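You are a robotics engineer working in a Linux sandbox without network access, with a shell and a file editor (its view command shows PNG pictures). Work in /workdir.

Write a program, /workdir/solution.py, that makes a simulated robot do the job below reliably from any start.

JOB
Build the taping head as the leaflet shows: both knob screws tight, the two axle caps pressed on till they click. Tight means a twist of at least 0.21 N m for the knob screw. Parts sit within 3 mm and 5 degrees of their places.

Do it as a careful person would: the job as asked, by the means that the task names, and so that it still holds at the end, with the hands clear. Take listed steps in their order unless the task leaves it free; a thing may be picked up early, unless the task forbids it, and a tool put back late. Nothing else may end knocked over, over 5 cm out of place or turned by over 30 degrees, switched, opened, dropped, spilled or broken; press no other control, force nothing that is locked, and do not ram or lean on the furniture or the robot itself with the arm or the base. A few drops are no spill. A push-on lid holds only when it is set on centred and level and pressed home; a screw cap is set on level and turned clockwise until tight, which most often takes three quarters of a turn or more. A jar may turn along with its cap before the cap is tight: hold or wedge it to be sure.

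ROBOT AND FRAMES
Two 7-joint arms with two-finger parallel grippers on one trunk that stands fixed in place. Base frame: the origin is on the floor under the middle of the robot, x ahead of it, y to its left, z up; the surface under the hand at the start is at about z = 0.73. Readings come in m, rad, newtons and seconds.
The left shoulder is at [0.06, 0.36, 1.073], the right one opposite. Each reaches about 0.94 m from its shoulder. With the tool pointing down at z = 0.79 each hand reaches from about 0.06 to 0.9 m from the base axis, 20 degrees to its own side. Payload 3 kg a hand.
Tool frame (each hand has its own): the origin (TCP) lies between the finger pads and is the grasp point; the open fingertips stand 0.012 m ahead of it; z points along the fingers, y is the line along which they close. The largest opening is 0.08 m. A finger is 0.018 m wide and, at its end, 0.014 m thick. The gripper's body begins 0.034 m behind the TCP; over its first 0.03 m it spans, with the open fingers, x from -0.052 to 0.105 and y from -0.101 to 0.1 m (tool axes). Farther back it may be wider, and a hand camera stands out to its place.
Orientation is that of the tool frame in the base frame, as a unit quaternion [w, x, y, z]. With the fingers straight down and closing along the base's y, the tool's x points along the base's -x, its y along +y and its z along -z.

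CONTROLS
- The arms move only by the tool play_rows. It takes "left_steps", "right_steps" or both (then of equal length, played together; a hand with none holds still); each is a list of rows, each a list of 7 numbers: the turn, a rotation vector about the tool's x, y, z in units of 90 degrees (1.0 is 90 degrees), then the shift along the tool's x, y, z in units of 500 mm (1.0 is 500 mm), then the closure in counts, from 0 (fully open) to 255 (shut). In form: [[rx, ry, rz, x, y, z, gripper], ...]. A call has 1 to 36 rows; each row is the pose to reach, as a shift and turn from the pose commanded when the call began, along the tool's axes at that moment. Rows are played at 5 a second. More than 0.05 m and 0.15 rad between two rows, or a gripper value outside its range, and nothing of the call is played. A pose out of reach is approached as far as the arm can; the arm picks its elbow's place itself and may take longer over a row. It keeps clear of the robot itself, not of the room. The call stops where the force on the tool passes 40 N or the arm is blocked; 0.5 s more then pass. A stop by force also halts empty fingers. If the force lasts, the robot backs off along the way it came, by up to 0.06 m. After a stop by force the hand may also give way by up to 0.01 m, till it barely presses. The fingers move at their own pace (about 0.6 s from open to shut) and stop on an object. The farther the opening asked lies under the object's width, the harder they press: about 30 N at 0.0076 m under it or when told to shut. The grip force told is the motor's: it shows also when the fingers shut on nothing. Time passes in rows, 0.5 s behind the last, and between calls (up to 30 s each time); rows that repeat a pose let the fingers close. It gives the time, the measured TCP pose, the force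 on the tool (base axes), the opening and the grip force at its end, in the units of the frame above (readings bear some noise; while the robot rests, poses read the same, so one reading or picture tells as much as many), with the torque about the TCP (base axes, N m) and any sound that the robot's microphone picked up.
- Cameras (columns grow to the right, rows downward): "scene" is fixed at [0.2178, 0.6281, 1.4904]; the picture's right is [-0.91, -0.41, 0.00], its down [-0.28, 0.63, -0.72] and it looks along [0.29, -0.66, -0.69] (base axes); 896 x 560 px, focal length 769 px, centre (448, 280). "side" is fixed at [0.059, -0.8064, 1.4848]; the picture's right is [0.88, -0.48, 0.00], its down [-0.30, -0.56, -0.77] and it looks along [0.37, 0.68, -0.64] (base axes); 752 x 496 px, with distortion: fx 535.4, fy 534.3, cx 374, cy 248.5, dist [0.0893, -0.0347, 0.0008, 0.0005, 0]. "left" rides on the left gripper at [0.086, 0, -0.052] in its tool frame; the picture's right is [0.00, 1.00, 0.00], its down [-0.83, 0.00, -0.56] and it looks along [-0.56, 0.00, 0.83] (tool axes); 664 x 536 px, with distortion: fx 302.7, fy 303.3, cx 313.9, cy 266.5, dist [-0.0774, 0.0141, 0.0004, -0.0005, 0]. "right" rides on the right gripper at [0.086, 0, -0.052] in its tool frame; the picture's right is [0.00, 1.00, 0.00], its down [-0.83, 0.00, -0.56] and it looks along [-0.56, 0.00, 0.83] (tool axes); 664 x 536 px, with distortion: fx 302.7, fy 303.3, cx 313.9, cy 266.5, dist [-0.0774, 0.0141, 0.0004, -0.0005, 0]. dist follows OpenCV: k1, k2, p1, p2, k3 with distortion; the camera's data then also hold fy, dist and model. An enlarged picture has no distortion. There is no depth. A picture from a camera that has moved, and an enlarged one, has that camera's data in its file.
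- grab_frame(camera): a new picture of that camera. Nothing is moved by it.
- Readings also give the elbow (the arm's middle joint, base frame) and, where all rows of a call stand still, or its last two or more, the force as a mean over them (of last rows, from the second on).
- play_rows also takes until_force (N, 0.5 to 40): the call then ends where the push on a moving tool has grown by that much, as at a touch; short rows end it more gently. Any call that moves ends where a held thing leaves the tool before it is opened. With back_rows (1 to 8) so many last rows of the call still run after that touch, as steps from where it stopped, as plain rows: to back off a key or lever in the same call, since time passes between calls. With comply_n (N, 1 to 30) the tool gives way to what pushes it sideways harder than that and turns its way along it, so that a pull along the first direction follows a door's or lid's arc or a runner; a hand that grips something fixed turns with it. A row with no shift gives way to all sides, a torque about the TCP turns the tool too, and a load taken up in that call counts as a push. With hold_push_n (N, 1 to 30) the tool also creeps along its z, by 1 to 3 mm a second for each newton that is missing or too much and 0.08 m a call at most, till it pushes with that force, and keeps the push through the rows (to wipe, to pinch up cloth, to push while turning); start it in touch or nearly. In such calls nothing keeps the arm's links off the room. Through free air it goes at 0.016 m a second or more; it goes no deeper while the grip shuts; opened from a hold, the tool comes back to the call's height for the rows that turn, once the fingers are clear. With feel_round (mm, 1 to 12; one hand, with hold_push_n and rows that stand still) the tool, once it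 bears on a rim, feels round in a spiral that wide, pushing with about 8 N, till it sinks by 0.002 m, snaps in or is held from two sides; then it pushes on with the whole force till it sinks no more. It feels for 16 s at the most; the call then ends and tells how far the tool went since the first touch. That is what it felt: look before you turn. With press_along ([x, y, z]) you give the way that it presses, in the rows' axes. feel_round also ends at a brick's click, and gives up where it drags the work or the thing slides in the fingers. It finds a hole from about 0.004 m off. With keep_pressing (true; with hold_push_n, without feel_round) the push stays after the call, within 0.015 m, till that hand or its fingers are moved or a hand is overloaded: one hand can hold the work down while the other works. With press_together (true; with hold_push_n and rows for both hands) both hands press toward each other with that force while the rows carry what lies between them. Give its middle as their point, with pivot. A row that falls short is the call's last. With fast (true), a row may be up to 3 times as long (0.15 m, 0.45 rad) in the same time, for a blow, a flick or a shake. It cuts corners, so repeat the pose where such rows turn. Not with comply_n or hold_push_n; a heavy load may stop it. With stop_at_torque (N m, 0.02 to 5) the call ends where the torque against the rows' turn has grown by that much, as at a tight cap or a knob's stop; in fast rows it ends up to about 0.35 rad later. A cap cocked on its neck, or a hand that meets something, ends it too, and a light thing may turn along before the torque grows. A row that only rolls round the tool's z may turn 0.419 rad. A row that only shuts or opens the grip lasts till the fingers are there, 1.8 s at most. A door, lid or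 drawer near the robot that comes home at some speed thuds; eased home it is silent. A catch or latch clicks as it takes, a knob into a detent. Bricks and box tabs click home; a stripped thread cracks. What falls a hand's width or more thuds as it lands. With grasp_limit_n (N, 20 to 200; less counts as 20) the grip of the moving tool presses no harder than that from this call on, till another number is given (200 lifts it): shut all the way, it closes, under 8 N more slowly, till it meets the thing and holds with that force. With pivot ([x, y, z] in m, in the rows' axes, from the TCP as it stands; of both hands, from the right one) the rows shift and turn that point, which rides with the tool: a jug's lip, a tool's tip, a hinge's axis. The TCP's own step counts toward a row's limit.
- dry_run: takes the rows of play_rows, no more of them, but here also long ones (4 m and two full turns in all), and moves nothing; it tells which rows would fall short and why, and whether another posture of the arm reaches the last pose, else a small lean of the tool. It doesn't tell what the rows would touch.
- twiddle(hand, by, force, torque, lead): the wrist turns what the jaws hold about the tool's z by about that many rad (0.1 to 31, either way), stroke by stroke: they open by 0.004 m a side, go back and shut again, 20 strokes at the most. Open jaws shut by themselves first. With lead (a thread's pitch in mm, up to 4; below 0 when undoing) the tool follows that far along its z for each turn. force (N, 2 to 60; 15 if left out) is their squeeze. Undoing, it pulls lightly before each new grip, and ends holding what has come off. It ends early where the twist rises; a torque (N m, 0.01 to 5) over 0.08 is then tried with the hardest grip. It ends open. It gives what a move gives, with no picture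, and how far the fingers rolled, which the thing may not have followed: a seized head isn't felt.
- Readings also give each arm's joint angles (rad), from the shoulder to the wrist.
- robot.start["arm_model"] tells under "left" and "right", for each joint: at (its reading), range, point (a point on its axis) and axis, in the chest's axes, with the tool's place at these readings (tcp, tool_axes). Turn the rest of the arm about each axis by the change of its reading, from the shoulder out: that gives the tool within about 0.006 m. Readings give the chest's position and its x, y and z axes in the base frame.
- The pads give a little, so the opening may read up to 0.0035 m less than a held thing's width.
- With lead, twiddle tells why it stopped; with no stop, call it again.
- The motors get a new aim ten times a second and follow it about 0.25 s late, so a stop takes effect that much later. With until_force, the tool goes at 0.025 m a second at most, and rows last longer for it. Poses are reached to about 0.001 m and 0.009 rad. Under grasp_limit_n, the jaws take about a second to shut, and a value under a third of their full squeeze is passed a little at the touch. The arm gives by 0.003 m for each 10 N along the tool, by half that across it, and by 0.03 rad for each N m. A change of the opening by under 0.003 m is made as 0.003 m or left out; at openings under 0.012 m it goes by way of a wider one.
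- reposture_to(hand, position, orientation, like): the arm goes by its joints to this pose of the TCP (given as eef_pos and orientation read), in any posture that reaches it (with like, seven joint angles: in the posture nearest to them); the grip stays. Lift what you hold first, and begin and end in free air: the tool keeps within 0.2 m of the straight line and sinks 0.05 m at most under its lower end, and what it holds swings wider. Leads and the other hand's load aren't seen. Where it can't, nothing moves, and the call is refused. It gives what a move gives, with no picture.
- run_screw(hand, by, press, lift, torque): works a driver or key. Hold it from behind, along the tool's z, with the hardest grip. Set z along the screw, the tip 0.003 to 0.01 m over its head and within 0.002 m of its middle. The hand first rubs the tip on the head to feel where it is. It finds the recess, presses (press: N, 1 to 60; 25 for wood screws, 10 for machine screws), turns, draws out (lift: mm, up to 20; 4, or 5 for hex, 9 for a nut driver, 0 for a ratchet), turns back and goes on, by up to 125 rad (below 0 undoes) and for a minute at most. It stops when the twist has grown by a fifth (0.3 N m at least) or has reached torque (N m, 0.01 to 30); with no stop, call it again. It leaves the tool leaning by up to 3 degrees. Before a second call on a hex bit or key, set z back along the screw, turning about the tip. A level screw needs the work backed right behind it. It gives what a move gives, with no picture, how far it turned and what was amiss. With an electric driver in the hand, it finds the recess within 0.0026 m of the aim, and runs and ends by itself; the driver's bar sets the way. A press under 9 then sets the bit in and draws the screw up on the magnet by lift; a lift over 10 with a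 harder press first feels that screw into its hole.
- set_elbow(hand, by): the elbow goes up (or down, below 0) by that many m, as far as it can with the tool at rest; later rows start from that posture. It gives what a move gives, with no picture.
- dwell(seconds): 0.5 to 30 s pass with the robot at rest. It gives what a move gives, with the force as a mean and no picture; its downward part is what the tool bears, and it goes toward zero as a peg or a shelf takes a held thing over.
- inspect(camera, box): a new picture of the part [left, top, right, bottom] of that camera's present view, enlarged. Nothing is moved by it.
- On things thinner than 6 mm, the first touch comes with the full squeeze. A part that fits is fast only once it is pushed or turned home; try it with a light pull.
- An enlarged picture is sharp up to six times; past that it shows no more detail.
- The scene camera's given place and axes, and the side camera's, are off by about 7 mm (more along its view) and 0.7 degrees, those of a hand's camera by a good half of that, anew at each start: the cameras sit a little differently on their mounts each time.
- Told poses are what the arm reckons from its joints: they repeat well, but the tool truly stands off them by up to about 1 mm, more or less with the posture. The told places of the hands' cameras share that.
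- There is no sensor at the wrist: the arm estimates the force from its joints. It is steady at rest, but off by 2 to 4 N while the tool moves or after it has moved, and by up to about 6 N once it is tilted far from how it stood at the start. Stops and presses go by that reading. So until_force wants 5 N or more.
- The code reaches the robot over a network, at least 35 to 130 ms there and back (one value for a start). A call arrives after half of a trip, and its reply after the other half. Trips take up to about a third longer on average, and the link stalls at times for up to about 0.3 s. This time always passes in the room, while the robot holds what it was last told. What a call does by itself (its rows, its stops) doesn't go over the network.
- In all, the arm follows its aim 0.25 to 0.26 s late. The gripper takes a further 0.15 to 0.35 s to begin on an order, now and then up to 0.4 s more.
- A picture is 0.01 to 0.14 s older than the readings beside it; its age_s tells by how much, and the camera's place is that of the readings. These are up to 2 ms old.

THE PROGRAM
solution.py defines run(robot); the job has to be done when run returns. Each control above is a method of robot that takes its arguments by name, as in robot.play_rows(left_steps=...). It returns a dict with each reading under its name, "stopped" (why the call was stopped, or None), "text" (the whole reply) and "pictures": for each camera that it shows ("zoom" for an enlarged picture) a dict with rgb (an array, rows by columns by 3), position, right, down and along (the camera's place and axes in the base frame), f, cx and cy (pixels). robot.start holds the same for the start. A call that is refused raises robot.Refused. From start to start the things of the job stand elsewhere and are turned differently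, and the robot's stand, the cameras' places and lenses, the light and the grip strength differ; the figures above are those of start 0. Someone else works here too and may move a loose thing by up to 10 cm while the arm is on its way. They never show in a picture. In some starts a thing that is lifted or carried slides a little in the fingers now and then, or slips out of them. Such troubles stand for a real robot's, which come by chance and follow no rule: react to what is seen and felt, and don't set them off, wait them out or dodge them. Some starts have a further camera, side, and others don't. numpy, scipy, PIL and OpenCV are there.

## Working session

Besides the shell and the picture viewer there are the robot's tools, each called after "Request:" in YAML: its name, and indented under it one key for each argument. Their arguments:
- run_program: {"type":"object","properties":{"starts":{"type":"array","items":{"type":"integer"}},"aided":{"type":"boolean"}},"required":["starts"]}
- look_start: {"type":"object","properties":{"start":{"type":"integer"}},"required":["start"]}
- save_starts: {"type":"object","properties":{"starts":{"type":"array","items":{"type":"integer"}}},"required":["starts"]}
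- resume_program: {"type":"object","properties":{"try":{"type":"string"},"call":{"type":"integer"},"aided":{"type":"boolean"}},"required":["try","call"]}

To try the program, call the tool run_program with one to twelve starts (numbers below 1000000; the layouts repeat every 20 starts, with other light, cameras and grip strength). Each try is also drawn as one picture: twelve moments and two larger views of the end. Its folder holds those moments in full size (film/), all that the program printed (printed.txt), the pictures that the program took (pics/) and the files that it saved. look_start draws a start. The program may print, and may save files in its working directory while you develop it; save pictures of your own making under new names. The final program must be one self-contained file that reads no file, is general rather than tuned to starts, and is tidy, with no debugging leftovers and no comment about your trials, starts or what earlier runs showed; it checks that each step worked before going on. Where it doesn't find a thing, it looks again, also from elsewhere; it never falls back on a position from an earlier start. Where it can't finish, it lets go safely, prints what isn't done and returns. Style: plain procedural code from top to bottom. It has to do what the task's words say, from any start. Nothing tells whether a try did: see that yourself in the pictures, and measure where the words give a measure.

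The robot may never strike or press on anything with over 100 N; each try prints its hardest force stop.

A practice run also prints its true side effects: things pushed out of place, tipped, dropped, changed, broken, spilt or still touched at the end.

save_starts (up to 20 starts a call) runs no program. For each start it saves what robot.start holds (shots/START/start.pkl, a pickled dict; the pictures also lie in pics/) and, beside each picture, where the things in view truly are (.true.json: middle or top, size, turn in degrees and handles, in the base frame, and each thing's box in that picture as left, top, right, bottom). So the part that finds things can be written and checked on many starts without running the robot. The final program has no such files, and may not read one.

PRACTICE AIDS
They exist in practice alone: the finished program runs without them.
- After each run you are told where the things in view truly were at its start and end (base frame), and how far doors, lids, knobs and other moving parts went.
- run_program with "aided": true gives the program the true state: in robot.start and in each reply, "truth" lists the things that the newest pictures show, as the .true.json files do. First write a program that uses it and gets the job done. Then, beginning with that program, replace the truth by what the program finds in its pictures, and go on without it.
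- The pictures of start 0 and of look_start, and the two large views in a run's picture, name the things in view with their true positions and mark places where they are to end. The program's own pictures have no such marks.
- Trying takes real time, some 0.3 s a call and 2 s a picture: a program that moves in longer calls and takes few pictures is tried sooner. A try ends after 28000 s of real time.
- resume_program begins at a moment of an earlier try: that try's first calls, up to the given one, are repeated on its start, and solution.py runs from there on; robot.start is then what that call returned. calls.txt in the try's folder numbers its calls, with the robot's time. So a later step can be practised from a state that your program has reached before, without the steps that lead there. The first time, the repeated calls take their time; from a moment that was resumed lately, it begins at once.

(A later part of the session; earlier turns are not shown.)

Request:
run_program:
  starts: [196,197,198,199,200,201,202,203,204,205,206,207]

```text
start 196: the program ran to its end; ended at 1219 s after 708 calls; force stops 0; side effects: none; picture: runs/048_start196/film.png
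truly, at the start (base frame, m): head frame middle [0.545, -0.09, 0.778], turned -79.0 degrees; spacer sleeve middle [0.336, -0.141, 0.764], turned 8.0 degrees; spacer sleeve middle [0.569, 0.163, 0.764], turned 103.0 degrees; guide roller middle [0.35, -0.027, 0.763], turned -100.0 degrees; guide roller middle [0.408, 0.058, 0.763], turned 149.0 degrees; guide roller middle [0.422, 0.196, 0.763], turned 118.0 degrees; wiper roller middle [0.565, 0.263, 0.763], turned -52.0 degrees; press roller middle [0.489, 0.185, 0.758], turned 179.0 degrees; flanged bush middle [0.411, -0.009, 0.739], turned 144.0 degrees; flanged bush middle [0.461, 0.12, 0.739], turned -106.0 degrees; tape chute middle [0.483, 0.33, 0.763], turned -111.0 degrees; cover plate middle [0.42, -0.467, 0.746], turned 89.0 degrees; knob screw middle [0.402, -0.104, 0.74], turned -124.0 degrees; knob screw middle [0.682, -0.385, 0.74], turned -22.0 degrees; axle cap middle [0.361, -0.278, 0.738], turned 96.0 degrees; axle cap middle [0.411, -0.179, 0.738], turned -33.0 degrees
truly, at the end (base frame, m): head frame middle [0.544, -0.09, 0.778], turned -78.0 degrees; spacer sleeve middle [0.61, -0.177, 0.777], turned -1.0 degrees; spacer sleeve middle [0.477, -0.005, 0.777], turned 81.0 degrees; guide roller middle [0.526, -0.037, 0.776], turned -88.0 degrees; guide roller middle [0.585, -0.07, 0.776], turned 147.0 degrees; guide roller middle [0.567, 0.004, 0.776], turned 108.0 degrees; wiper roller middle [0.525, -0.188, 0.776], turned -85.0 degrees; press roller middle [0.562, -0.131, 0.777], turned 169.0 degrees; flanged bush middle [0.562, -0.132, 0.752], turned 62.0 degrees; flanged bush middle [0.562, -0.131, 0.801], turned -58.0 degrees; tape chute middle [0.5, -0.098, 0.776], turned -79.0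 degrees; cover plate middle [0.543, -0.09, 0.826], turned -78.0 degrees; knob screw middle [0.611, -0.177, 0.821], turned -44.0 degrees; knob screw middle [0.477, -0.004, 0.821], turned 116.0 degrees; axle cap middle [0.525, -0.188, 0.825], turned 109.0 degrees; axle cap middle [0.563, -0.132, 0.825], turned 4.0 degrees

start 197: the program ran to its end; ended at 1094 s after 593 calls; force stops 0; side effects: none; picture: runs/048_start197/film.png
truly, at the start (base frame, m): head frame middle [0.41, -0.109, 0.778], turned -85.0 degrees; spacer sleeve middle [0.544, -0.155, 0.764], turned 12.0 degrees; spacer sleeve middle [0.504, 0.151, 0.764], turned 2.0 degrees; guide roller middle [0.247, -0.037, 0.763], turned -151.0 degrees; guide roller middle [0.32, 0.32, 0.763], turned -142.0 degrees; guide roller middle [0.263, 0.061, 0.763], turned -73.0 degrees; wiper roller middle [0.549, 0.095, 0.763], turned 50.0 degrees; press roller middle [0.463, 0.224, 0.758], turned -26.0 degrees; flanged bush middle [0.453, 0.099, 0.739], turned -143.0 degrees; flanged bush middle [0.378, 0.166, 0.739], turned -109.0 degrees; tape chute middle [0.253, -0.197, 0.763], turned -127.0 degrees; cover plate middle [0.324, -0.45, 0.746], turned 112.0 degrees; knob screw middle [0.544, -0.435, 0.74], turned 155.0 degrees; knob screw middle [0.452, -0.257, 0.74], turned 163.0 degrees; axle cap middle [0.252, -0.123, 0.738], turned 87.0 degrees; axle cap middle [0.533, -0.085, 0.738], turned 65.0 degrees
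truly, at the end (base frame, m): head frame middle [0.41, -0.109, 0.778], turned -85.0 degrees; spacer sleeve middle [0.465, -0.203, 0.777], turned 58.0 degrees; spacer sleeve middle [0.353, -0.016, 0.777], turned 4.0 degrees; guide roller middle [0.444, -0.018, 0.776], turned 164.0 degrees; guide roller middle [0.398, -0.054, 0.776], turned -113.0 degrees; guide roller middle [0.452, -0.094, 0.776], turned -107.0 degrees; wiper roller middle [0.38, -0.205, 0.776], turned -39.0 degrees; press roller middle [0.423, -0.152, 0.777], turned -29.0 degrees; flanged bush middle [0.423, -0.152, 0.752], turned -113.0 degrees; flanged bush middle [0.423, -0.152, 0.801], turned -99.0 degrees; tape chute middle [0.365, -0.112, 0.776], turned -85.0 degrees; cover plate middle [0.409, -0.11, 0.826], turned -85.0 degrees; knob screw middle [0.466, -0.203, 0.821], turned -28.0 degrees; knob screw middle [0.353, -0.016, 0.821], turned 41.0 degrees; axle cap middle [0.38, -0.204, 0.825], turned 145.0 degrees; axle cap middle [0.423, -0.152, 0.825], turned -4.0 degrees

start 198: the program ran to its end; ended at 1083 s after 616 calls; force stops 0; side effects: none; picture: runs/048_start198/film.png
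truly, at the start (base frame, m): head frame middle [0.521, 0.011, 0.778], turned 179.0 degrees; spacer sleeve middle [0.655, 0.215, 0.764], turned -77.0 degrees; spacer sleeve middle [0.497, 0.221, 0.764], turned 78.0 degrees; guide roller middle [0.518, 0.394, 0.763], turned -115.0 degrees; guide roller middle [0.488, 0.142, 0.763], turned 0.0 degrees; guide roller middle [0.341, 0.187, 0.763], turned 168.0 degrees; wiper roller middle [0.618, 0.354, 0.763], turned -123.0 degrees; press roller middle [0.44, 0.506, 0.758], turned -63.0 degrees; flanged bush middle [0.403, 0.238, 0.739], turned -68.0 degrees; flanged bush middle [0.498, 0.313, 0.739], turned -89.0 degrees; tape chute middle [0.555, 0.304, 0.763], turned 116.0 degrees; cover plate middle [0.404, -0.249, 0.746], turned -89.0 degrees; knob screw middle [0.675, -0.196, 0.74], turned 38.0 degrees; knob screw middle [0.512, -0.129, 0.74], turned 158.0 degrees; axle cap middle [0.344, -0.084, 0.738], turned 22.0 degrees; axle cap middle [0.721, -0.136, 0.738], turned -95.0 degrees
truly, at the end (base frame, m): head frame middle [0.52, 0.01, 0.778], turned 180.0 degrees; spacer sleeve middle [0.422, -0.037, 0.777], turned -159.0 degrees; spacer sleeve middle [0.618, 0.057, 0.777], turned 64.0 degrees; guide roller middle [0.608, -0.032, 0.776], turned -150.0 degrees; guide roller middle [0.532, -0.034, 0.776], turned -22.0 degrees; guide roller middle [0.576, 0.016, 0.776], turned 169.0 degrees; wiper roller middle [0.429, 0.049, 0.776], turned -151.0 degrees; press roller middle [0.477, 0.0, 0.777], turned -115.0 degrees; flanged bush middle [0.477, 0.0, 0.752], turned -147.0 degrees; flanged bush middle [0.476, 0.0, 0.801], turned -62.0 degrees; tape chute middle [0.523, 0.055, 0.776], turned 179.0 degrees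; cover plate middle [0.52, 0.01, 0.826], turned 179.0 degrees; knob screw middle [0.422, -0.037, 0.821], turned 160.0 degrees; knob screw middle [0.619, 0.057, 0.821], turned -25.0 degrees; axle cap middle [0.476, 0.001, 0.825], turned 24.0 degrees; axle cap middle [0.429, 0.049, 0.825], turned -100.0 degrees

start 199: the program ran to its end; ended at 1128 s after 615 calls; force stops 0; side effects: none; picture: runs/048_start199/film.png
truly, at the start (base frame, m): head frame middle [0.457, -0.054, 0.778], turned -90.0 degrees; spacer sleeve middle [0.452, 0.277, 0.764], turned -85.0 degrees; spacer sleeve middle [0.304, 0.318, 0.764], turned 37.0 degrees; guide roller middle [0.362, 0.102, 0.763], turned -158.0 degrees; guide roller middle [0.485, 0.214, 0.763], turned 87.0 degrees; guide roller middle [0.513, 0.114, 0.763], turned 48.0 degrees; wiper roller middle [0.599, 0.248, 0.763], turned 113.0 degrees; press roller middle [0.525, 0.323, 0.758], turned -132.0 degrees; flanged bush middle [0.603, -0.022, 0.739], turned 28.0 degrees; flanged bush middle [0.379, 0.252, 0.739], turned -86.0 degrees; tape chute middle [0.685, 0.151, 0.763], turned 129.0 degrees; cover plate middle [0.352, -0.35, 0.746], turned -99.0 degrees; knob screw middle [0.563, -0.24, 0.74], turned 134.0 degrees; knob screw middle [0.485, -0.413, 0.74], turned -177.0 degrees; axle cap middle [0.586, -0.133, 0.738], turned 157.0 degrees; axle cap middle [0.334, -0.16, 0.738], turned 70.0 degrees
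truly, at the end (base frame, m): head frame middle [0.455, -0.054, 0.778], turned -90.0 degrees; spacer sleeve middle [0.407, 0.044, 0.777], turned -124.0 degrees; spacer sleeve middle [0.503, -0.152, 0.777], turned -85.0 degrees; guide roller middle [0.497, 0.033, 0.776], turned -153.0 degrees; guide roller middle [0.499, -0.042, 0.776], turned 66.0 degrees; guide roller middle [0.45, 0.002, 0.776], turned 37.0 degrees; wiper roller middle [0.417, -0.147, 0.776], turned 72.0 degrees; press roller middle [0.465, -0.098, 0.777], turned -124.0 degrees; flanged bush middle [0.465, -0.098, 0.752], turned -62.0 degrees; flanged bush middle [0.465, -0.098, 0.801], turned 161.0 degrees; tape chute middle [0.41, -0.053, 0.776], turned -90.0 degrees; cover plate middle [0.455, -0.054, 0.826], turned -90.0 degrees; knob screw middle [0.407, 0.044, 0.821], turned 59.0 degrees; knob screw middle [0.503, -0.152, 0.821], turned -67.0 degrees; axle cap middle [0.465, -0.098, 0.825], turned 95.0 degrees; axle cap middle [0.417, -0.146, 0.825], turned -22.0 degrees

start 200: the program ran to its end; ended at 1566 s after 941 calls; force stops 0; side effects: none; picture: runs/048_start200/film.png
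truly, at the start (base frame, m): head frame middle [0.445, -0.008, 0.778], turned -85.0 degrees; spacer sleeve middle [0.491, 0.192, 0.764], turned -99.0 degrees; spacer sleeve middle [0.689, 0.316, 0.764], turned 137.0 degrees; guide roller middle [0.421, 0.236, 0.763], turned 148.0 degrees; guide roller middle [0.336, -0.032, 0.763], turned -83.0 degrees; guide roller middle [0.335, 0.174, 0.763], turned 112.0 degrees; wiper roller middle [0.649, 0.198, 0.763], turned -75.0 degrees; press roller middle [0.58, 0.057, 0.758], turned -97.0 degrees; flanged bush middle [0.321, -0.161, 0.739], turned 178.0 degrees; flanged bush middle [0.415, 0.152, 0.739], turned -76.0 degrees; tape chute middle [0.466, 0.263, 0.763], turned -85.0 degrees; cover plate middle [0.455, -0.454, 0.746], turned -92.0 degrees; knob screw middle [0.648, -0.326, 0.74], turned -102.0 degrees; knob screw middle [0.575, -0.257, 0.74], turned 71.0 degrees; axle cap middle [0.512, -0.185, 0.738], turned 26.0 degrees; axle cap middle [0.583, -0.485, 0.738], turned -34.0 degrees
truly, at the end (base frame, m): head frame middle [0.444, -0.008, 0.778], turned -85.0 degrees; spacer sleeve middle [0.5, -0.101, 0.777], turned -132.0 degrees; spacer sleeve middle [0.388, 0.085, 0.777], turned 100.0 degrees; guide roller middle [0.478, 0.083, 0.776], turned -149.0 degrees; guide roller middle [0.487, 0.008, 0.776], turned -159.0 degrees; guide roller middle [0.433, 0.048, 0.776], turned 108.0 degrees; wiper roller middle [0.414, -0.103, 0.776], turned -102.0 degrees; press roller middle [0.458, -0.05, 0.777], turned -152.0 degrees; flanged bush middle [0.458, -0.051, 0.752], turned 173.0 degrees; flanged bush middle [0.458, -0.05, 0.801], turned 53.0 degrees; tape chute middle [0.4, -0.01, 0.776], turned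 -85.0 degrees; cover plate middle [0.444, -0.008, 0.826], turned -85.0 degrees; knob screw middle [0.5, -0.101, 0.821], turned 69.0 degrees; knob screw middle [0.388, 0.086, 0.821], turned 172.0 degrees; axle cap middle [0.414, -0.103, 0.825], turned 36.0 degrees; axle cap middle [0.458, -0.051, 0.825], turned -14.0 degrees

start 201: the program ran to its end; ended at 1035 s after 567 calls; force stops 0; side effects: none; picture: runs/048_start201/film.png
truly, at the start (base frame, m): head frame middle [0.442, -0.011, 0.778], turned 91.0 degrees; spacer sleeve middle [0.423, 0.381, 0.764], turned -168.0 degrees; spacer sleeve middle [0.567, 0.071, 0.764], turned 18.0 degrees; guide roller middle [0.554, 0.25, 0.763], turned 62.0 degrees; guide roller middle [0.603, -0.039, 0.763], turned -14.0 degrees; guide roller middle [0.703, 0.214, 0.763], turned 39.0 degrees; wiper roller middle [0.454, 0.325, 0.763], turned -173.0 degrees; press roller middle [0.478, 0.174, 0.758], turned 20.0 degrees; flanged bush middle [0.337, 0.025, 0.739], turned 26.0 degrees; flanged bush middle [0.367, 0.151, 0.739], turned -102.0 degrees; tape chute middle [0.348, 0.257, 0.763], turned 26.0 degrees; cover plate middle [0.376, -0.314, 0.746], turned -92.0 degrees; knob screw middle [0.542, -0.243, 0.74], turned -42.0 degrees; knob screw middle [0.575, -0.201, 0.74], turned -151.0 degrees; axle cap middle [0.599, 0.014, 0.738], turned 147.0 degrees; axle cap middle [0.461, -0.163, 0.738], turned -30.0 degrees
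truly, at the end (base frame, m): head frame middle [0.442, -0.011, 0.778], turned 91.0 degrees; spacer sleeve middle [0.491, -0.108, 0.777], turned 136.0 degrees; spacer sleeve middle [0.392, 0.087, 0.777], turned 64.0 degrees; guide roller middle [0.401, -0.099, 0.776], turned 23.0 degrees; guide roller middle [0.398, -0.023, 0.776], turned -67.0 degrees; guide roller middle [0.449, -0.067, 0.776], turned -60.0 degrees; wiper roller middle [0.479, 0.082, 0.776], turned 157.0 degrees; press roller middle [0.432, 0.033, 0.777], turned 0.0 degrees; flanged bush middle [0.431, 0.033, 0.752], turned -40.0 degrees; flanged bush middle [0.431, 0.033, 0.801], turned -93.0 degrees; tape chute middle [0.487, -0.012, 0.776], turned 91.0 degrees; cover plate middle [0.442, -0.011, 0.826], turned 91.0 degrees; knob screw middle [0.393, 0.086, 0.821], turned -17.0 degrees; knob screw middle [0.491, -0.108, 0.821], turned -126.0 degrees; axle cap middle [0.431, 0.033, 0.825], turned 100.0 degrees; axle cap middle [0.479, 0.082, 0.825], turned -32.0 degrees

start 202: the program ran to its end; ended at 1303 s after 752 calls; force stops 0; side effects: none; picture: runs/048_start202/film.png
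truly, at the start (base frame, m): head frame middle [0.401, -0.082, 0.778], turned -87.0 degrees; spacer sleeve middle [0.511, -0.221, 0.764], turned -172.0 degrees; spacer sleeve middle [0.56, 0.13, 0.764], turned -13.0 degrees; guide roller middle [0.41, 0.148, 0.763], turned -124.0 degrees; guide roller middle [0.539, -0.021, 0.763], turned -128.0 degrees; guide roller middle [0.254, 0.141, 0.763], turned -73.0 degrees; wiper roller middle [0.265, 0.228, 0.763], turned -46.0 degrees; press roller middle [0.466, 0.238, 0.758], turned 113.0 degrees; flanged bush middle [0.482, 0.104, 0.739], turned 131.0 degrees; flanged bush middle [0.288, 0.091, 0.739], turned -80.0 degrees; tape chute middle [0.267, -0.051, 0.763], turned -104.0 degrees; cover plate middle [0.311, -0.401, 0.746], turned -97.0 degrees; knob screw middle [0.539, -0.16, 0.74], turned 59.0 degrees; knob screw middle [0.438, -0.267, 0.74], turned -169.0 degrees; axle cap middle [0.522, -0.31, 0.738], turned -166.0 degrees; axle cap middle [0.411, -0.552, 0.738], turned -36.0 degrees
truly, at the end (base frame, m): head frame middle [0.4, -0.082, 0.778], turned -87.0 degrees; spacer sleeve middle [0.453, -0.177, 0.777], turned 163.0 degrees; spacer sleeve middle [0.346, 0.013, 0.777], turned -60.0 degrees; guide roller middle [0.437, 0.008, 0.776], turned -135.0 degrees; guide roller middle [0.442, -0.067, 0.776], turned -84.0 degrees; guide roller middle [0.391, -0.026, 0.776], turned -177.0 degrees; wiper roller middle [0.367, -0.176, 0.776], turned -115.0 degrees; press roller middle [0.412, -0.125, 0.777], turned 105.0 degrees; flanged bush middle [0.412, -0.125, 0.752], turned -171.0 degrees; flanged bush middle [0.412, -0.125, 0.801], turned -95.0 degrees; tape chute middle [0.355, -0.083, 0.776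], turned -87.0 degrees; cover plate middle [0.399, -0.082, 0.826], turned -87.0 degrees; knob screw middle [0.346, 0.013, 0.821], turned 119.0 degrees; knob screw middle [0.453, -0.177, 0.821], turned -141.0 degrees; axle cap middle [0.412, -0.125, 0.825], turned -132.0 degrees; axle cap middle [0.367, -0.176, 0.825], turned 25.0 degrees

start 203: the program ran to its end; ended at 1236 s after 698 calls; force stops 0; side effects: none; picture: runs/048_start203/film.png
truly, at the start (base frame, m): head frame middle [0.65, -0.05, 0.778], turned -90.0 degrees; spacer sleeve middle [0.782, 0.264, 0.764], turned -68.0 degrees; spacer sleeve middle [0.728, 0.175, 0.764], turned 151.0 degrees; guide roller middle [0.639, 0.257, 0.763], turned 127.0 degrees; guide roller middle [0.534, 0.052, 0.763], turned -9.0 degrees; guide roller middle [0.581, 0.185, 0.763], turned -4.0 degrees; wiper roller middle [0.576, 0.109, 0.763], turned -162.0 degrees; press roller middle [0.553, 0.272, 0.758], turned -41.0 degrees; flanged bush middle [0.711, 0.392, 0.739], turned 153.0 degrees; flanged bush middle [0.63, 0.207, 0.739], turned -94.0 degrees; tape chute middle [0.68, 0.105, 0.763], turned 10.0 degrees; cover plate middle [0.601, -0.327, 0.746], turned -90.0 degrees; knob screw middle [0.537, -0.046, 0.74], turned 179.0 degrees; knob screw middle [0.745, -0.118, 0.74], turned -90.0 degrees; axle cap middle [0.829, -0.217, 0.738], turned -50.0 degrees; axle cap middle [0.502, -0.315, 0.738], turned -44.0 degrees
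truly, at the end (base frame, m): head frame middle [0.649, -0.05, 0.778], turned -90.0 degrees; spacer sleeve middle [0.697, -0.149, 0.777], turned -76.0 degrees; spacer sleeve middle [0.602, 0.048, 0.777], turned 139.0 degrees; guide roller middle [0.692, 0.038, 0.776], turned 108.0 degrees; guide roller middle [0.694, -0.038, 0.776], turned 53.0 degrees; guide roller middle [0.644, 0.006, 0.776], turned -63.0 degrees; wiper roller middle [0.611, -0.142, 0.776], turned 180.0 degrees; press roller middle [0.659, -0.094, 0.777], turned -148.0 degrees; flanged bush middle [0.659, -0.094, 0.752], turned 144.0 degrees; flanged bush middle [0.659, -0.095, 0.801], turned 173.0 degrees; tape chute middle [0.605, -0.048, 0.776], turned -90.0 degrees; cover plate middle [0.649, -0.051, 0.826], turned -90.0 degrees; knob screw middle [0.697, -0.148, 0.821], turned -97.0 degrees; knob screw middle [0.601, 0.048, 0.821], turned 2.0 degrees; axle cap middle [0.611, -0.142, 0.825], turned 6.0 degrees; axle cap middle [0.659, -0.094, 0.825], turned -26.0 degrees

start 204: the program ran to its end; ended at 1081 s after 566 calls; force stops 0; side effects: none; picture: runs/048_start204/film.png
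truly, at the start (base frame, m): head frame middle [0.585, -0.044, 0.778], turned 82.0 degrees; spacer sleeve middle [0.529, 0.116, 0.764], turned 45.0 degrees; spacer sleeve middle [0.397, 0.321, 0.764], turned 113.0 degrees; guide roller middle [0.372, 0.223, 0.763], turned 67.0 degrees; guide roller middle [0.443, -0.155, 0.763], turned -118.0 degrees; guide roller middle [0.527, 0.185, 0.763], turned -168.0 degrees; wiper roller middle [0.608, 0.298, 0.763], turned 139.0 degrees; press roller middle [0.615, 0.217, 0.758], turned -106.0 degrees; flanged bush middle [0.461, 0.155, 0.739], turned -25.0 degrees; flanged bush middle [0.377, 0.108, 0.739], turned -78.0 degrees; tape chute middle [0.453, -0.022, 0.763], turned -51.0 degrees; cover plate middle [0.441, -0.349, 0.746], turned -89.0 degrees; knob screw middle [0.387, -0.168, 0.74], turned 58.0 degrees; knob screw middle [0.673, -0.372, 0.74], turned -39.0 degrees; axle cap middle [0.428, 0.052, 0.738], turned -136.0 degrees; axle cap middle [0.379, -0.056, 0.738], turned -148.0 degrees
truly, at the end (base frame, m): head frame middle [0.585, -0.044, 0.778], turned 82.0 degrees; spacer sleeve middle [0.619, -0.148, 0.777], turned 26.0 degrees; spacer sleeve middle [0.552, 0.06, 0.777], turned 99.0 degrees; guide roller middle [0.583, -0.101, 0.776], turned 50.0 degrees; guide roller middle [0.54, -0.05, 0.776], turned -98.0 degrees; guide roller middle [0.53, -0.125, 0.776], turned 172.0 degrees; wiper roller middle [0.635, 0.041, 0.776], turned 74.0 degrees; press roller middle [0.581, 0.001, 0.777], turned -135.0 degrees; flanged bush middle [0.581, 0.001, 0.752], turned -102.0 degrees; flanged bush middle [0.581, 0.001, 0.801], turned -76.0 degrees; tape chute middle [0.628, -0.052, 0.776], turned 82.0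 degrees; cover plate middle [0.585, -0.044, 0.826], turned 82.0 degrees; knob screw middle [0.618, -0.148, 0.821], turned 150.0 degrees; knob screw middle [0.551, 0.06, 0.821], turned 143.0 degrees; axle cap middle [0.635, 0.041, 0.825], turned -80.0 degrees; axle cap middle [0.581, 0.001, 0.825], turned -154.0 degrees

start 205: the program ran to its end; ended at 1007 s after 566 calls; force stops 0; side effects: none; picture: runs/048_start205/film.png
truly, at the start (base frame, m): head frame middle [0.56, -0.11, 0.778], turned 87.0 degrees; spacer sleeve middle [0.567, 0.215, 0.764], turned -45.0 degrees; spacer sleeve middle [0.472, 0.141, 0.764], turned 78.0 degrees; guide roller middle [0.399, -0.222, 0.763], turned -106.0 degrees; guide roller middle [0.415, -0.133, 0.763], turned -122.0 degrees; guide roller middle [0.548, 0.075, 0.763], turned 122.0 degrees; wiper roller middle [0.543, 0.135, 0.763], turned -56.0 degrees; press roller middle [0.643, 0.054, 0.758], turned 76.0 degrees; flanged bush middle [0.44, 0.249, 0.739], turned -101.0 degrees; flanged bush middle [0.459, 0.076, 0.739], turned -57.0 degrees; tape chute middle [0.538, 0.315, 0.763], turned 135.0 degrees; cover plate middle [0.457, -0.408, 0.746], turned -102.0 degrees; knob screw middle [0.701, -0.243, 0.74], turned 12.0 degrees; knob screw middle [0.706, -0.437, 0.74], turned 77.0 degrees; axle cap middle [0.608, -0.272, 0.738], turned 174.0 degrees; axle cap middle [0.669, -0.475, 0.738], turned 69.0 degrees
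truly, at the end (base frame, m): head frame middle [0.56, -0.11, 0.778], turned 88.0 degrees; spacer sleeve middle [0.516, -0.011, 0.777], turned -66.0 degrees; spacer sleeve middle [0.604, -0.21, 0.777], turned 133.0 degrees; guide roller middle [0.515, -0.121, 0.776], turned -93.0 degrees; guide roller middle [0.563, -0.167, 0.776], turned -163.0 degrees; guide roller middle [0.514, -0.196, 0.776], turned 103.0 degrees; wiper roller middle [0.602, -0.02, 0.776], turned -70.0 degrees; press roller middle [0.551, -0.066, 0.777], turned 63.0 degrees; flanged bush middle [0.551, -0.066, 0.752], turned -86.0 degrees; flanged bush middle [0.551, -0.066, 0.801], turned 33.0 degrees; tape chute middle [0.604, -0.114, 0.776], turned 88.0 degrees; cover plate middle [0.559, -0.11, 0.826], turned 87.0 degrees; knob screw middle [0.603, -0.21, 0.821], turned 139.0 degrees; knob screw middle [0.516, -0.01, 0.821], turned 151.0 degrees; axle cap middle [0.602, -0.02, 0.825], turned 120.0 degrees; axle cap middle [0.552, -0.066, 0.825], turned 143.0 degrees

start 206: the program ran to its end; ended at 1066 s after 591 calls; force stops 0; side effects: none; picture: runs/048_start206/film.png
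truly, at the start (base frame, m): head frame middle [0.408, -0.049, 0.778], turned -90.0 degrees; spacer sleeve middle [0.565, -0.075, 0.764], turned -133.0 degrees; spacer sleeve middle [0.426, 0.397, 0.764], turned -134.0 degrees; guide roller middle [0.509, 0.227, 0.763], turned -2.0 degrees; guide roller middle [0.551, 0.212, 0.763], turned -93.0 degrees; guide roller middle [0.258, -0.03, 0.763], turned 103.0 degrees; wiper roller middle [0.402, 0.127, 0.763], turned 178.0 degrees; press roller middle [0.292, -0.095, 0.758], turned 174.0 degrees; flanged bush middle [0.46, 0.108, 0.739], turned 127.0 degrees; flanged bush middle [0.356, 0.239, 0.739], turned -128.0 degrees; tape chute middle [0.32, 0.127, 0.763], turned -147.0 degrees; cover plate middle [0.287, -0.312, 0.746], turned -90.0 degrees; knob screw middle [0.469, -0.443, 0.74], turned 26.0 degrees; knob screw middle [0.439, -0.191, 0.74], turned -165.0 degrees; axle cap middle [0.224, -0.167, 0.738], turned -47.0 degrees; axle cap middle [0.557, 0.0, 0.738], turned 114.0 degrees
truly, at the end (base frame, m): head frame middle [0.407, -0.05, 0.778], turned -90.0 degrees; spacer sleeve middle [0.454, -0.147, 0.777], turned 124.0 degrees; spacer sleeve middle [0.359, 0.049, 0.777], turned 178.0 degrees; guide roller middle [0.449, 0.038, 0.776], turned -46.0 degrees; guide roller middle [0.401, 0.006, 0.776], turned -154.0 degrees; guide roller middle [0.451, -0.038, 0.776], turned 147.0 degrees; wiper roller middle [0.369, -0.142, 0.776], turned 155.0 degrees; press roller middle [0.416, -0.093, 0.777], turned -90.0 degrees; flanged bush middle [0.416, -0.094, 0.752], turned -173.0 degrees; flanged bush middle [0.416, -0.094, 0.801], turned -177.0 degrees; tape chute middle [0.362, -0.047, 0.776],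 turned -90.0 degrees; cover plate middle [0.406, -0.049, 0.826], turned -90.0 degrees; knob screw middle [0.455, -0.148, 0.821], turned 141.0 degrees; knob screw middle [0.359, 0.048, 0.821], turned -153.0 degrees; axle cap middle [0.369, -0.142, 0.825], turned -21.0 degrees; axle cap middle [0.417, -0.094, 0.825], turned 37.0 degrees

start 207: the program ran to its end; ended at 1052 s after 606 calls; force stops 0; side effects: none; picture: runs/048_start207/film.png
truly, at the start (base frame, m): head frame middle [0.489, -0.042, 0.778], turned -18.0 degrees; spacer sleeve middle [0.29, 0.155, 0.764], turned 88.0 degrees; spacer sleeve middle [0.503, 0.257, 0.764], turned -4.0 degrees; guide roller middle [0.359, 0.378, 0.763], turned 115.0 degrees; guide roller middle [0.428, 0.204, 0.763], turned 111.0 degrees; guide roller middle [0.342, 0.195, 0.763], turned 99.0 degrees; wiper roller middle [0.573, 0.281, 0.763], turned 48.0 degrees; press roller middle [0.557, 0.115, 0.758], turned 25.0 degrees; flanged bush middle [0.321, -0.072, 0.739], turned -65.0 degrees; flanged bush middle [0.333, 0.144, 0.739], turned -88.0 degrees; tape chute middle [0.403, 0.129, 0.763], turned 129.0 degrees; cover plate middle [0.383, -0.408, 0.746], turned 104.0 degrees; knob screw middle [0.593, -0.286, 0.74], turned 136.0 degrees; knob screw middle [0.591, -0.381, 0.74], turned -160.0 degrees; axle cap middle [0.584, -0.203, 0.738], turned -63.0 degrees; axle cap middle [0.323, -0.177, 0.738], turned 113.0 degrees
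truly, at the end (base frame, m): head frame middle [0.489, -0.042, 0.778], turned -18.0 degrees; spacer sleeve middle [0.597, -0.028, 0.777], turned 121.0 degrees; spacer sleeve middle [0.381, -0.057, 0.777], turned -43.0 degrees; guide roller middle [0.434, -0.031, 0.776], turned 30.0 degrees; guide roller middle [0.418, 0.025, 0.776], turned 91.0 degrees; guide roller middle [0.491, 0.003, 0.776], turned 89.0 degrees; wiper roller middle [0.565, -0.107, 0.776], turned -5.0 degrees; press roller middle [0.533, -0.047, 0.777], turned -9.0 degrees; flanged bush middle [0.534, -0.047, 0.752], turned -111.0 degrees; flanged bush middle [0.534, -0.047, 0.801], turned -44.0 degrees; tape chute middle [0.473, -0.084, 0.776], turned -18.0 degrees; cover plate middle [0.489, -0.042, 0.826], turned -18.0 degrees; knob screw middle [0.381, -0.058, 0.821], turned 164.0 degrees; knob screw middle [0.597, -0.027, 0.821], turned -18.0 degrees; axle cap middle [0.534, -0.047, 0.825], turned -81.0 degrees; axle cap middle [0.564, -0.107, 0.825], turned 115.0 degrees
```

```bash
cd /workdir; for s in 196 200 202 203; do N=200 python dev/sum.py 048_start$s | grep -v "| \[[0-9]* [0-9]*s\] dry\|find \|set_elbow\|snap\|travel FAILED" | cut -c1-170; done; grep -l LEANT runs/04[78]*/log.txt; cat runs/04[78]*/printed.txt | head; grep -h "twiddle.*stopped" runs/04[78]*/log.txt | sed 's/.*stopped: //; s/|.*//' | sort | uniq -c
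```

```text
##### 048_start196 [708 1219s] end | 
  4 guide | [211 293s] play_rows {} | stopped in row 5 (left hand): the held thing left the tool; the commanded pose is now the measured one | F [-1.2, -2.0, -1.1] M [0.1
  4 guide | [214 298s] > look_for (guide@[0.408 0.06 0.814])
  4 guide | [226 321s] < take = False cpu4.6
  11 screw | [447 601s] > look_for (screw@[ 0.565 -0.422 0.765])
  12 screw | [539 874s] > look_for (screw@[ 0.565 -0.357 0.765])
  12 screw | [567 911s] play_rows {} | heard: thud / stopped in row 6 (right hand): the held thing left the tool; the commanded pose is now the measured one | F [-0.9, -2
  12 screw | [569 914s] < put = None cpu0.0
  12 screw | [571 916s] > look_for (screw@[ 0.608 -0.188 0.907])
  12 screw | [600 959s] fit grip screw share 0.95 n110 d[1. 0.5 2.8] r[-0. 0.5 0. ] 
  12 screw | [608 969s] > look_for (screw@[ 0.565 -0.357 0.766])
##### 048_start200 [941 1566s] end | 
  2 upper bush | [136 188s] play_rows {} | heard: thud / stopped in row 4 (right hand): the held thing left the tool; the commanded pose is now the measured one | F [1.6,
  2 upper bush | [138 190s] < put = None cpu0.0
  2 upper bush | [140 193s] > look_for (upper bush@[0.442 0.022 0.904])
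  2 upper bush | [157 223s] approach ('right', '[ 0.3994 -0.0279 0.8233]y5t0.1', 'z', array([-0., -0., -1.]), 'd', array([0., 0.]))
  2 upper bush | [163 236s] > look_for (upper bush@[0.43 0.074 0.751])
  2 upper bush | [188 276s] play_rows {} | stopped in row 5 (right hand): the held thing left the tool; the commanded pose is now the measured one | F [0.7, 1.8, -1.6] M 
  2 upper bush | [191 281s] > look_for (upper bush@[ 0.57 -0.006 0.796])
  2 upper bush | [204 305s] < take = False cpu4.1
  2 upper bush | [265 384s] play_rows {} | stopped in row 5 (right hand): the held thing left the tool; the commanded pose is now the measured one | F [0.9, 2.2, -0.9] M 
  2 upper bush | [268 390s] > look_for (upper bush@[ 0.475 -0.649 0.793])
  2 upper bush | [280 410s] < take = False cpu2.2
  2 upper bush | [296 426s] play_rows {} | heard: thud / stopped in row 7 (right hand): the held thing left the tool; the commanded pose is now the measured one | F [-0.4
  2 upper bush | [298 428s] < put = None cpu0.0
  2 upper bush | [300 431s] > look_for (upper bush@[ 0.47 -0.496 0.903])
  7 chute | [465 639s] play_rows {} | heard: thud / stopped in row 8 (left hand): the held thing left the tool; the commanded pose is now the measured one | F [-2.3, 0.0,
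  7 chute | [467 642s] < put = None cpu0.0
  7 chute | [469 644s] > look_for (chute@[0.419 0.072 0.923])
  10 plate | [610 836s] play_rows {} | stopped in row 10 (right hand): the held thing left the tool; the commanded pose is now the measured one | F [1.4, 1.3, -1.2] M [0.
  10 plate | [613 841s] > look_for (plate@[ 0.455 -0.454 0.853])
  10 plate | [626 878s] < take = False cpu16.1
  10 plate | [640 891s] fit measure_thing plate share 0.21 n298 d[-1.3 -1.7 -0. ] r[ 0. -0. 0.5]
  10 plate | [640 891s] MULTI 0.22 d[-1.7 -3.2 0.3]
  10 plate | [642 895s] > look_for (plate@[ 0.45 -0.453 0.745])
  10 plate | [655 931s] < take = False cpu15.3
  11 screw | [698 982s] play_rows {} | heard: thud / stopped in row 15 (right hand): the held thing left the tool; the commanded pose is now the measured one | F [0.4, 0.
  11 screw | [701 986s] > look_for (screw@[ 0.647 -0.325 0.882])
  11 screw | [713 1008s] < take = False cpu2.3
  11 screw | [738 1035s] > look_for (screw@[ 0.564 -0.421 0.765])
  12 screw | [804 1262s] > look_for (screw@[ 0.395 -0.65 0.754])
  12 screw | [841 1311s] > look_for (screw@[ 0.564 -0.422 0.765])
  ... 48
##### 048_start202 [752 1303s] end | 
   | [66 105s] > take right screw@[ 0.538 -0.161 0.74 ] [-0.0055 0. 0.0295]y-193t65.5
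  8 sleeve | [320 424s] play_rows {} | stopped in row 5 (left hand): the held thing left the tool; the commanded pose is now the measured one | F [0.2, 0.4, 0.5] M [-0.21
  8 sleeve | [323 428s] > look_for (sleeve@[0.56 0.131 0.812])
  8 sleeve | [335 449s] < take = False cpu3.0
  10 plate | [412 545s] play_rows {} | heard: thud / stopped in row 21 (right hand): the held thing left the tool; the commanded pose is now the measured one | F [-2.7, -
  10 plate | [415 549s] > look_for (plate@[ 0.31 -0.401 0.95 ])
  10 plate | [428 595s] < take = False cpu26.0
  11 screw | [486 664s] > look_for (screw@[ 0.465 -0.423 0.766])
  12 screw | [544 877s] play_rows {} | heard: thud / stopped in row 6 (right hand): the held thing left the tool; the commanded pose is now the measured one | F [-1.4, -0
  12 screw | [546 879s] < put = None cpu0.0
  12 screw | [548 882s] > look_for (screw@[ 0.484 -0.36 0.902])
  12 screw | [609 986s] > look_for (screw@[0.422 0.141 0.754])
  12 screw | [652 1056s] > look_for (screw@[ 0.465 -0.359 0.766])
  ... 29
##### 048_start203 [698 1236s] end | 
   | [66 110s] > take right screw@[ 0.745 -0.119 0.74 ] [-0.0055 -0. 0.0295]y-6t65.5
  0 lower bush | [103 163s] play_rows {} | heard: thud / stopped in row 12 (left hand): the held thing left the tool; the commanded pose is now the measured one | F [0.4,
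  0 lower bush | [106 168s] > look_for (lower bush@[0.71 0.394 0.864])
  0 lower bush | [118 189s] < take = False cpu2.2
  3 guide | [236 339s] play_rows {} | heard: thud / stopped in row 11 (left hand): the held thing left the tool; the commanded pose is now the measured one | F [1.1, -0.6
  3 guide | [239 344s] > look_for (guide@[0.522 0.312 0.889])
  3 guide | [251 364s] MULTI 0.98 d[0. 0.1 0.1]
  3 guide | [251 364s] < take = False cpu1.7
  6 wiper | [361 520s] play_rows {'until_force': 10} | stopped in row 5 (right hand): force | F [-0.2, 0.9, -1.8] M [-0.13, -0.08, 0.1] gap 0.0338 z 0.8794
  11 screw | [506 720s] > look_for (screw@[ 0.716 -0.372 0.766])
  12 screw | [572 945s] fit measure_thing screw share 0.95 n164 d[-4.8 5.1 0.1] r[-1. -2.3 15.9]
  12 screw | [597 976s] > look_for (screw@[ 0.716 -0.372 0.766])
      1 it turns too hard, or the strokes slip, at about 0.30 N m 
      1 it turns too hard, or the strokes slip, at about 0.32 N m 
     94 the twist at the wrist rose to the torque asked for 
```

View /workdir/runs/048_start200/film.png

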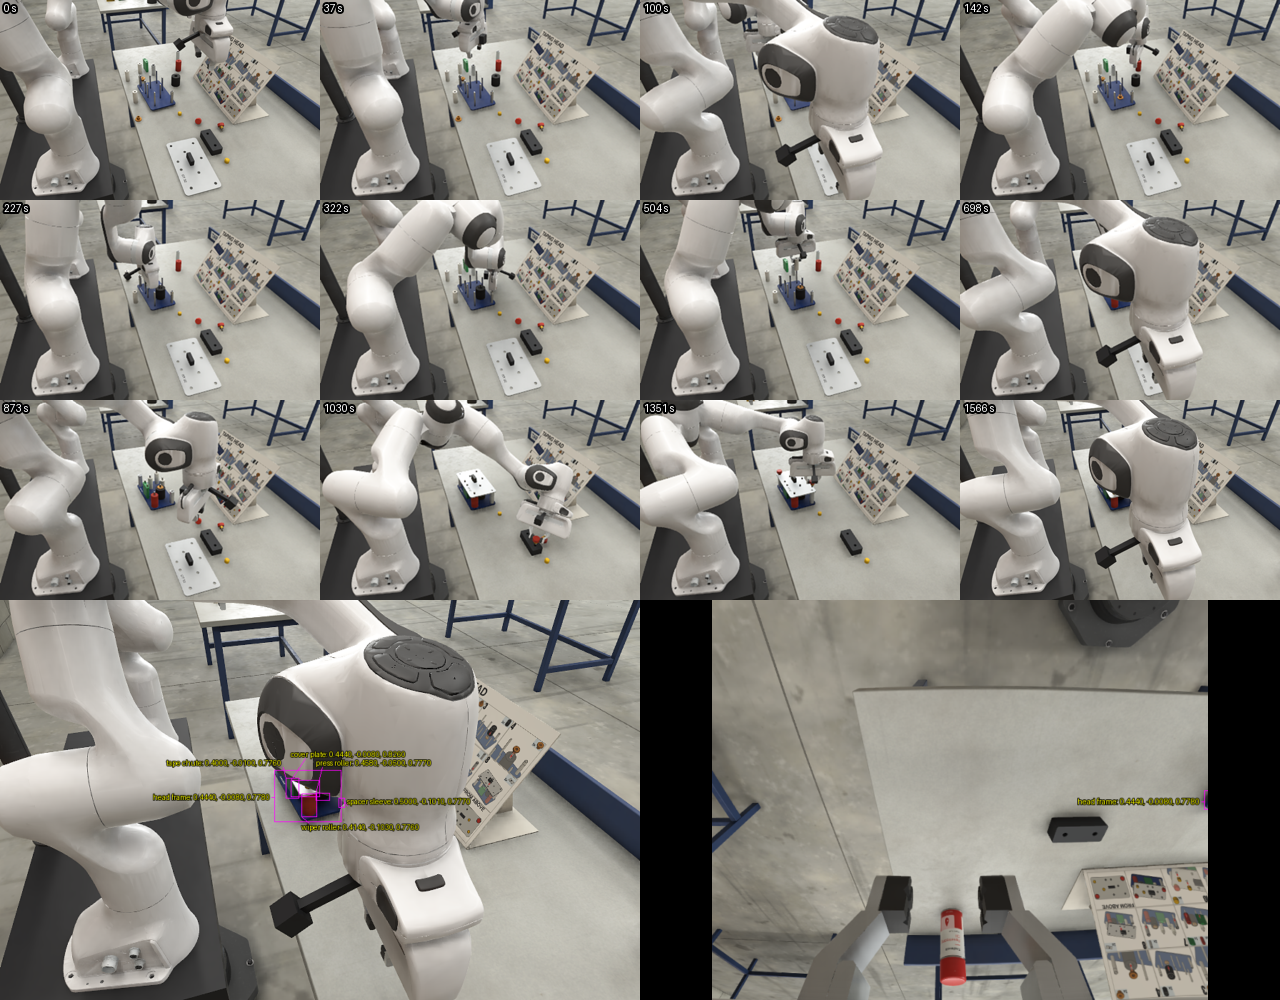

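```bash
cd /workdir; ls | head -40; ls dev/*.png dev/*.jpg 2>/dev/null | head -40; ls shots | tr '\n' ' '; grep -n "PIN\b\|_PINS\|POSTS" src/10_base.py | head
```

```text
dev
pics
runs
shots
solution.py
src
start0
dev/a.png
dev/b.png
dev/c.png
dev/leaf.png
dev/leaf_s.png
dev/m0.png
dev/m1.png
dev/m12.png
dev/m16.png
dev/m4.png
dev/m8.png
dev/m_025_start114.png
dev/m_025_start116.png
dev/m_025_start118.png
dev/m_026_start126.png
dev/m_026_start135.png
dev/m_035_start153.png
dev/v.png
dev/v2.png
0 1 10 11 12 13 14 15 16 17 18 19 2 3 4 5 6 7 8 9 179:GUIDE_PINS = [(-88, 42), (-12, 44), (-56, -6)]
180:CHUTE_PINS = [(-20, -46), (16, -46)]
181:PRESS_PIN = (44, 10)
182:WIPER_PIN = (92, -38)
183:PINS = GUIDE_PINS + CHUTE_PINS + [PRESS_PIN, WIPER_PIN]
184:POSTS = [(-98, -48), (98, 48)]
194:                   *[lathe([(7, DECK), (7, POST_TOP)], p, 24, 6) for p in POSTS]),
196:                   *[bore(4.9, 5, p) for p in PINS + POSTS]),
```

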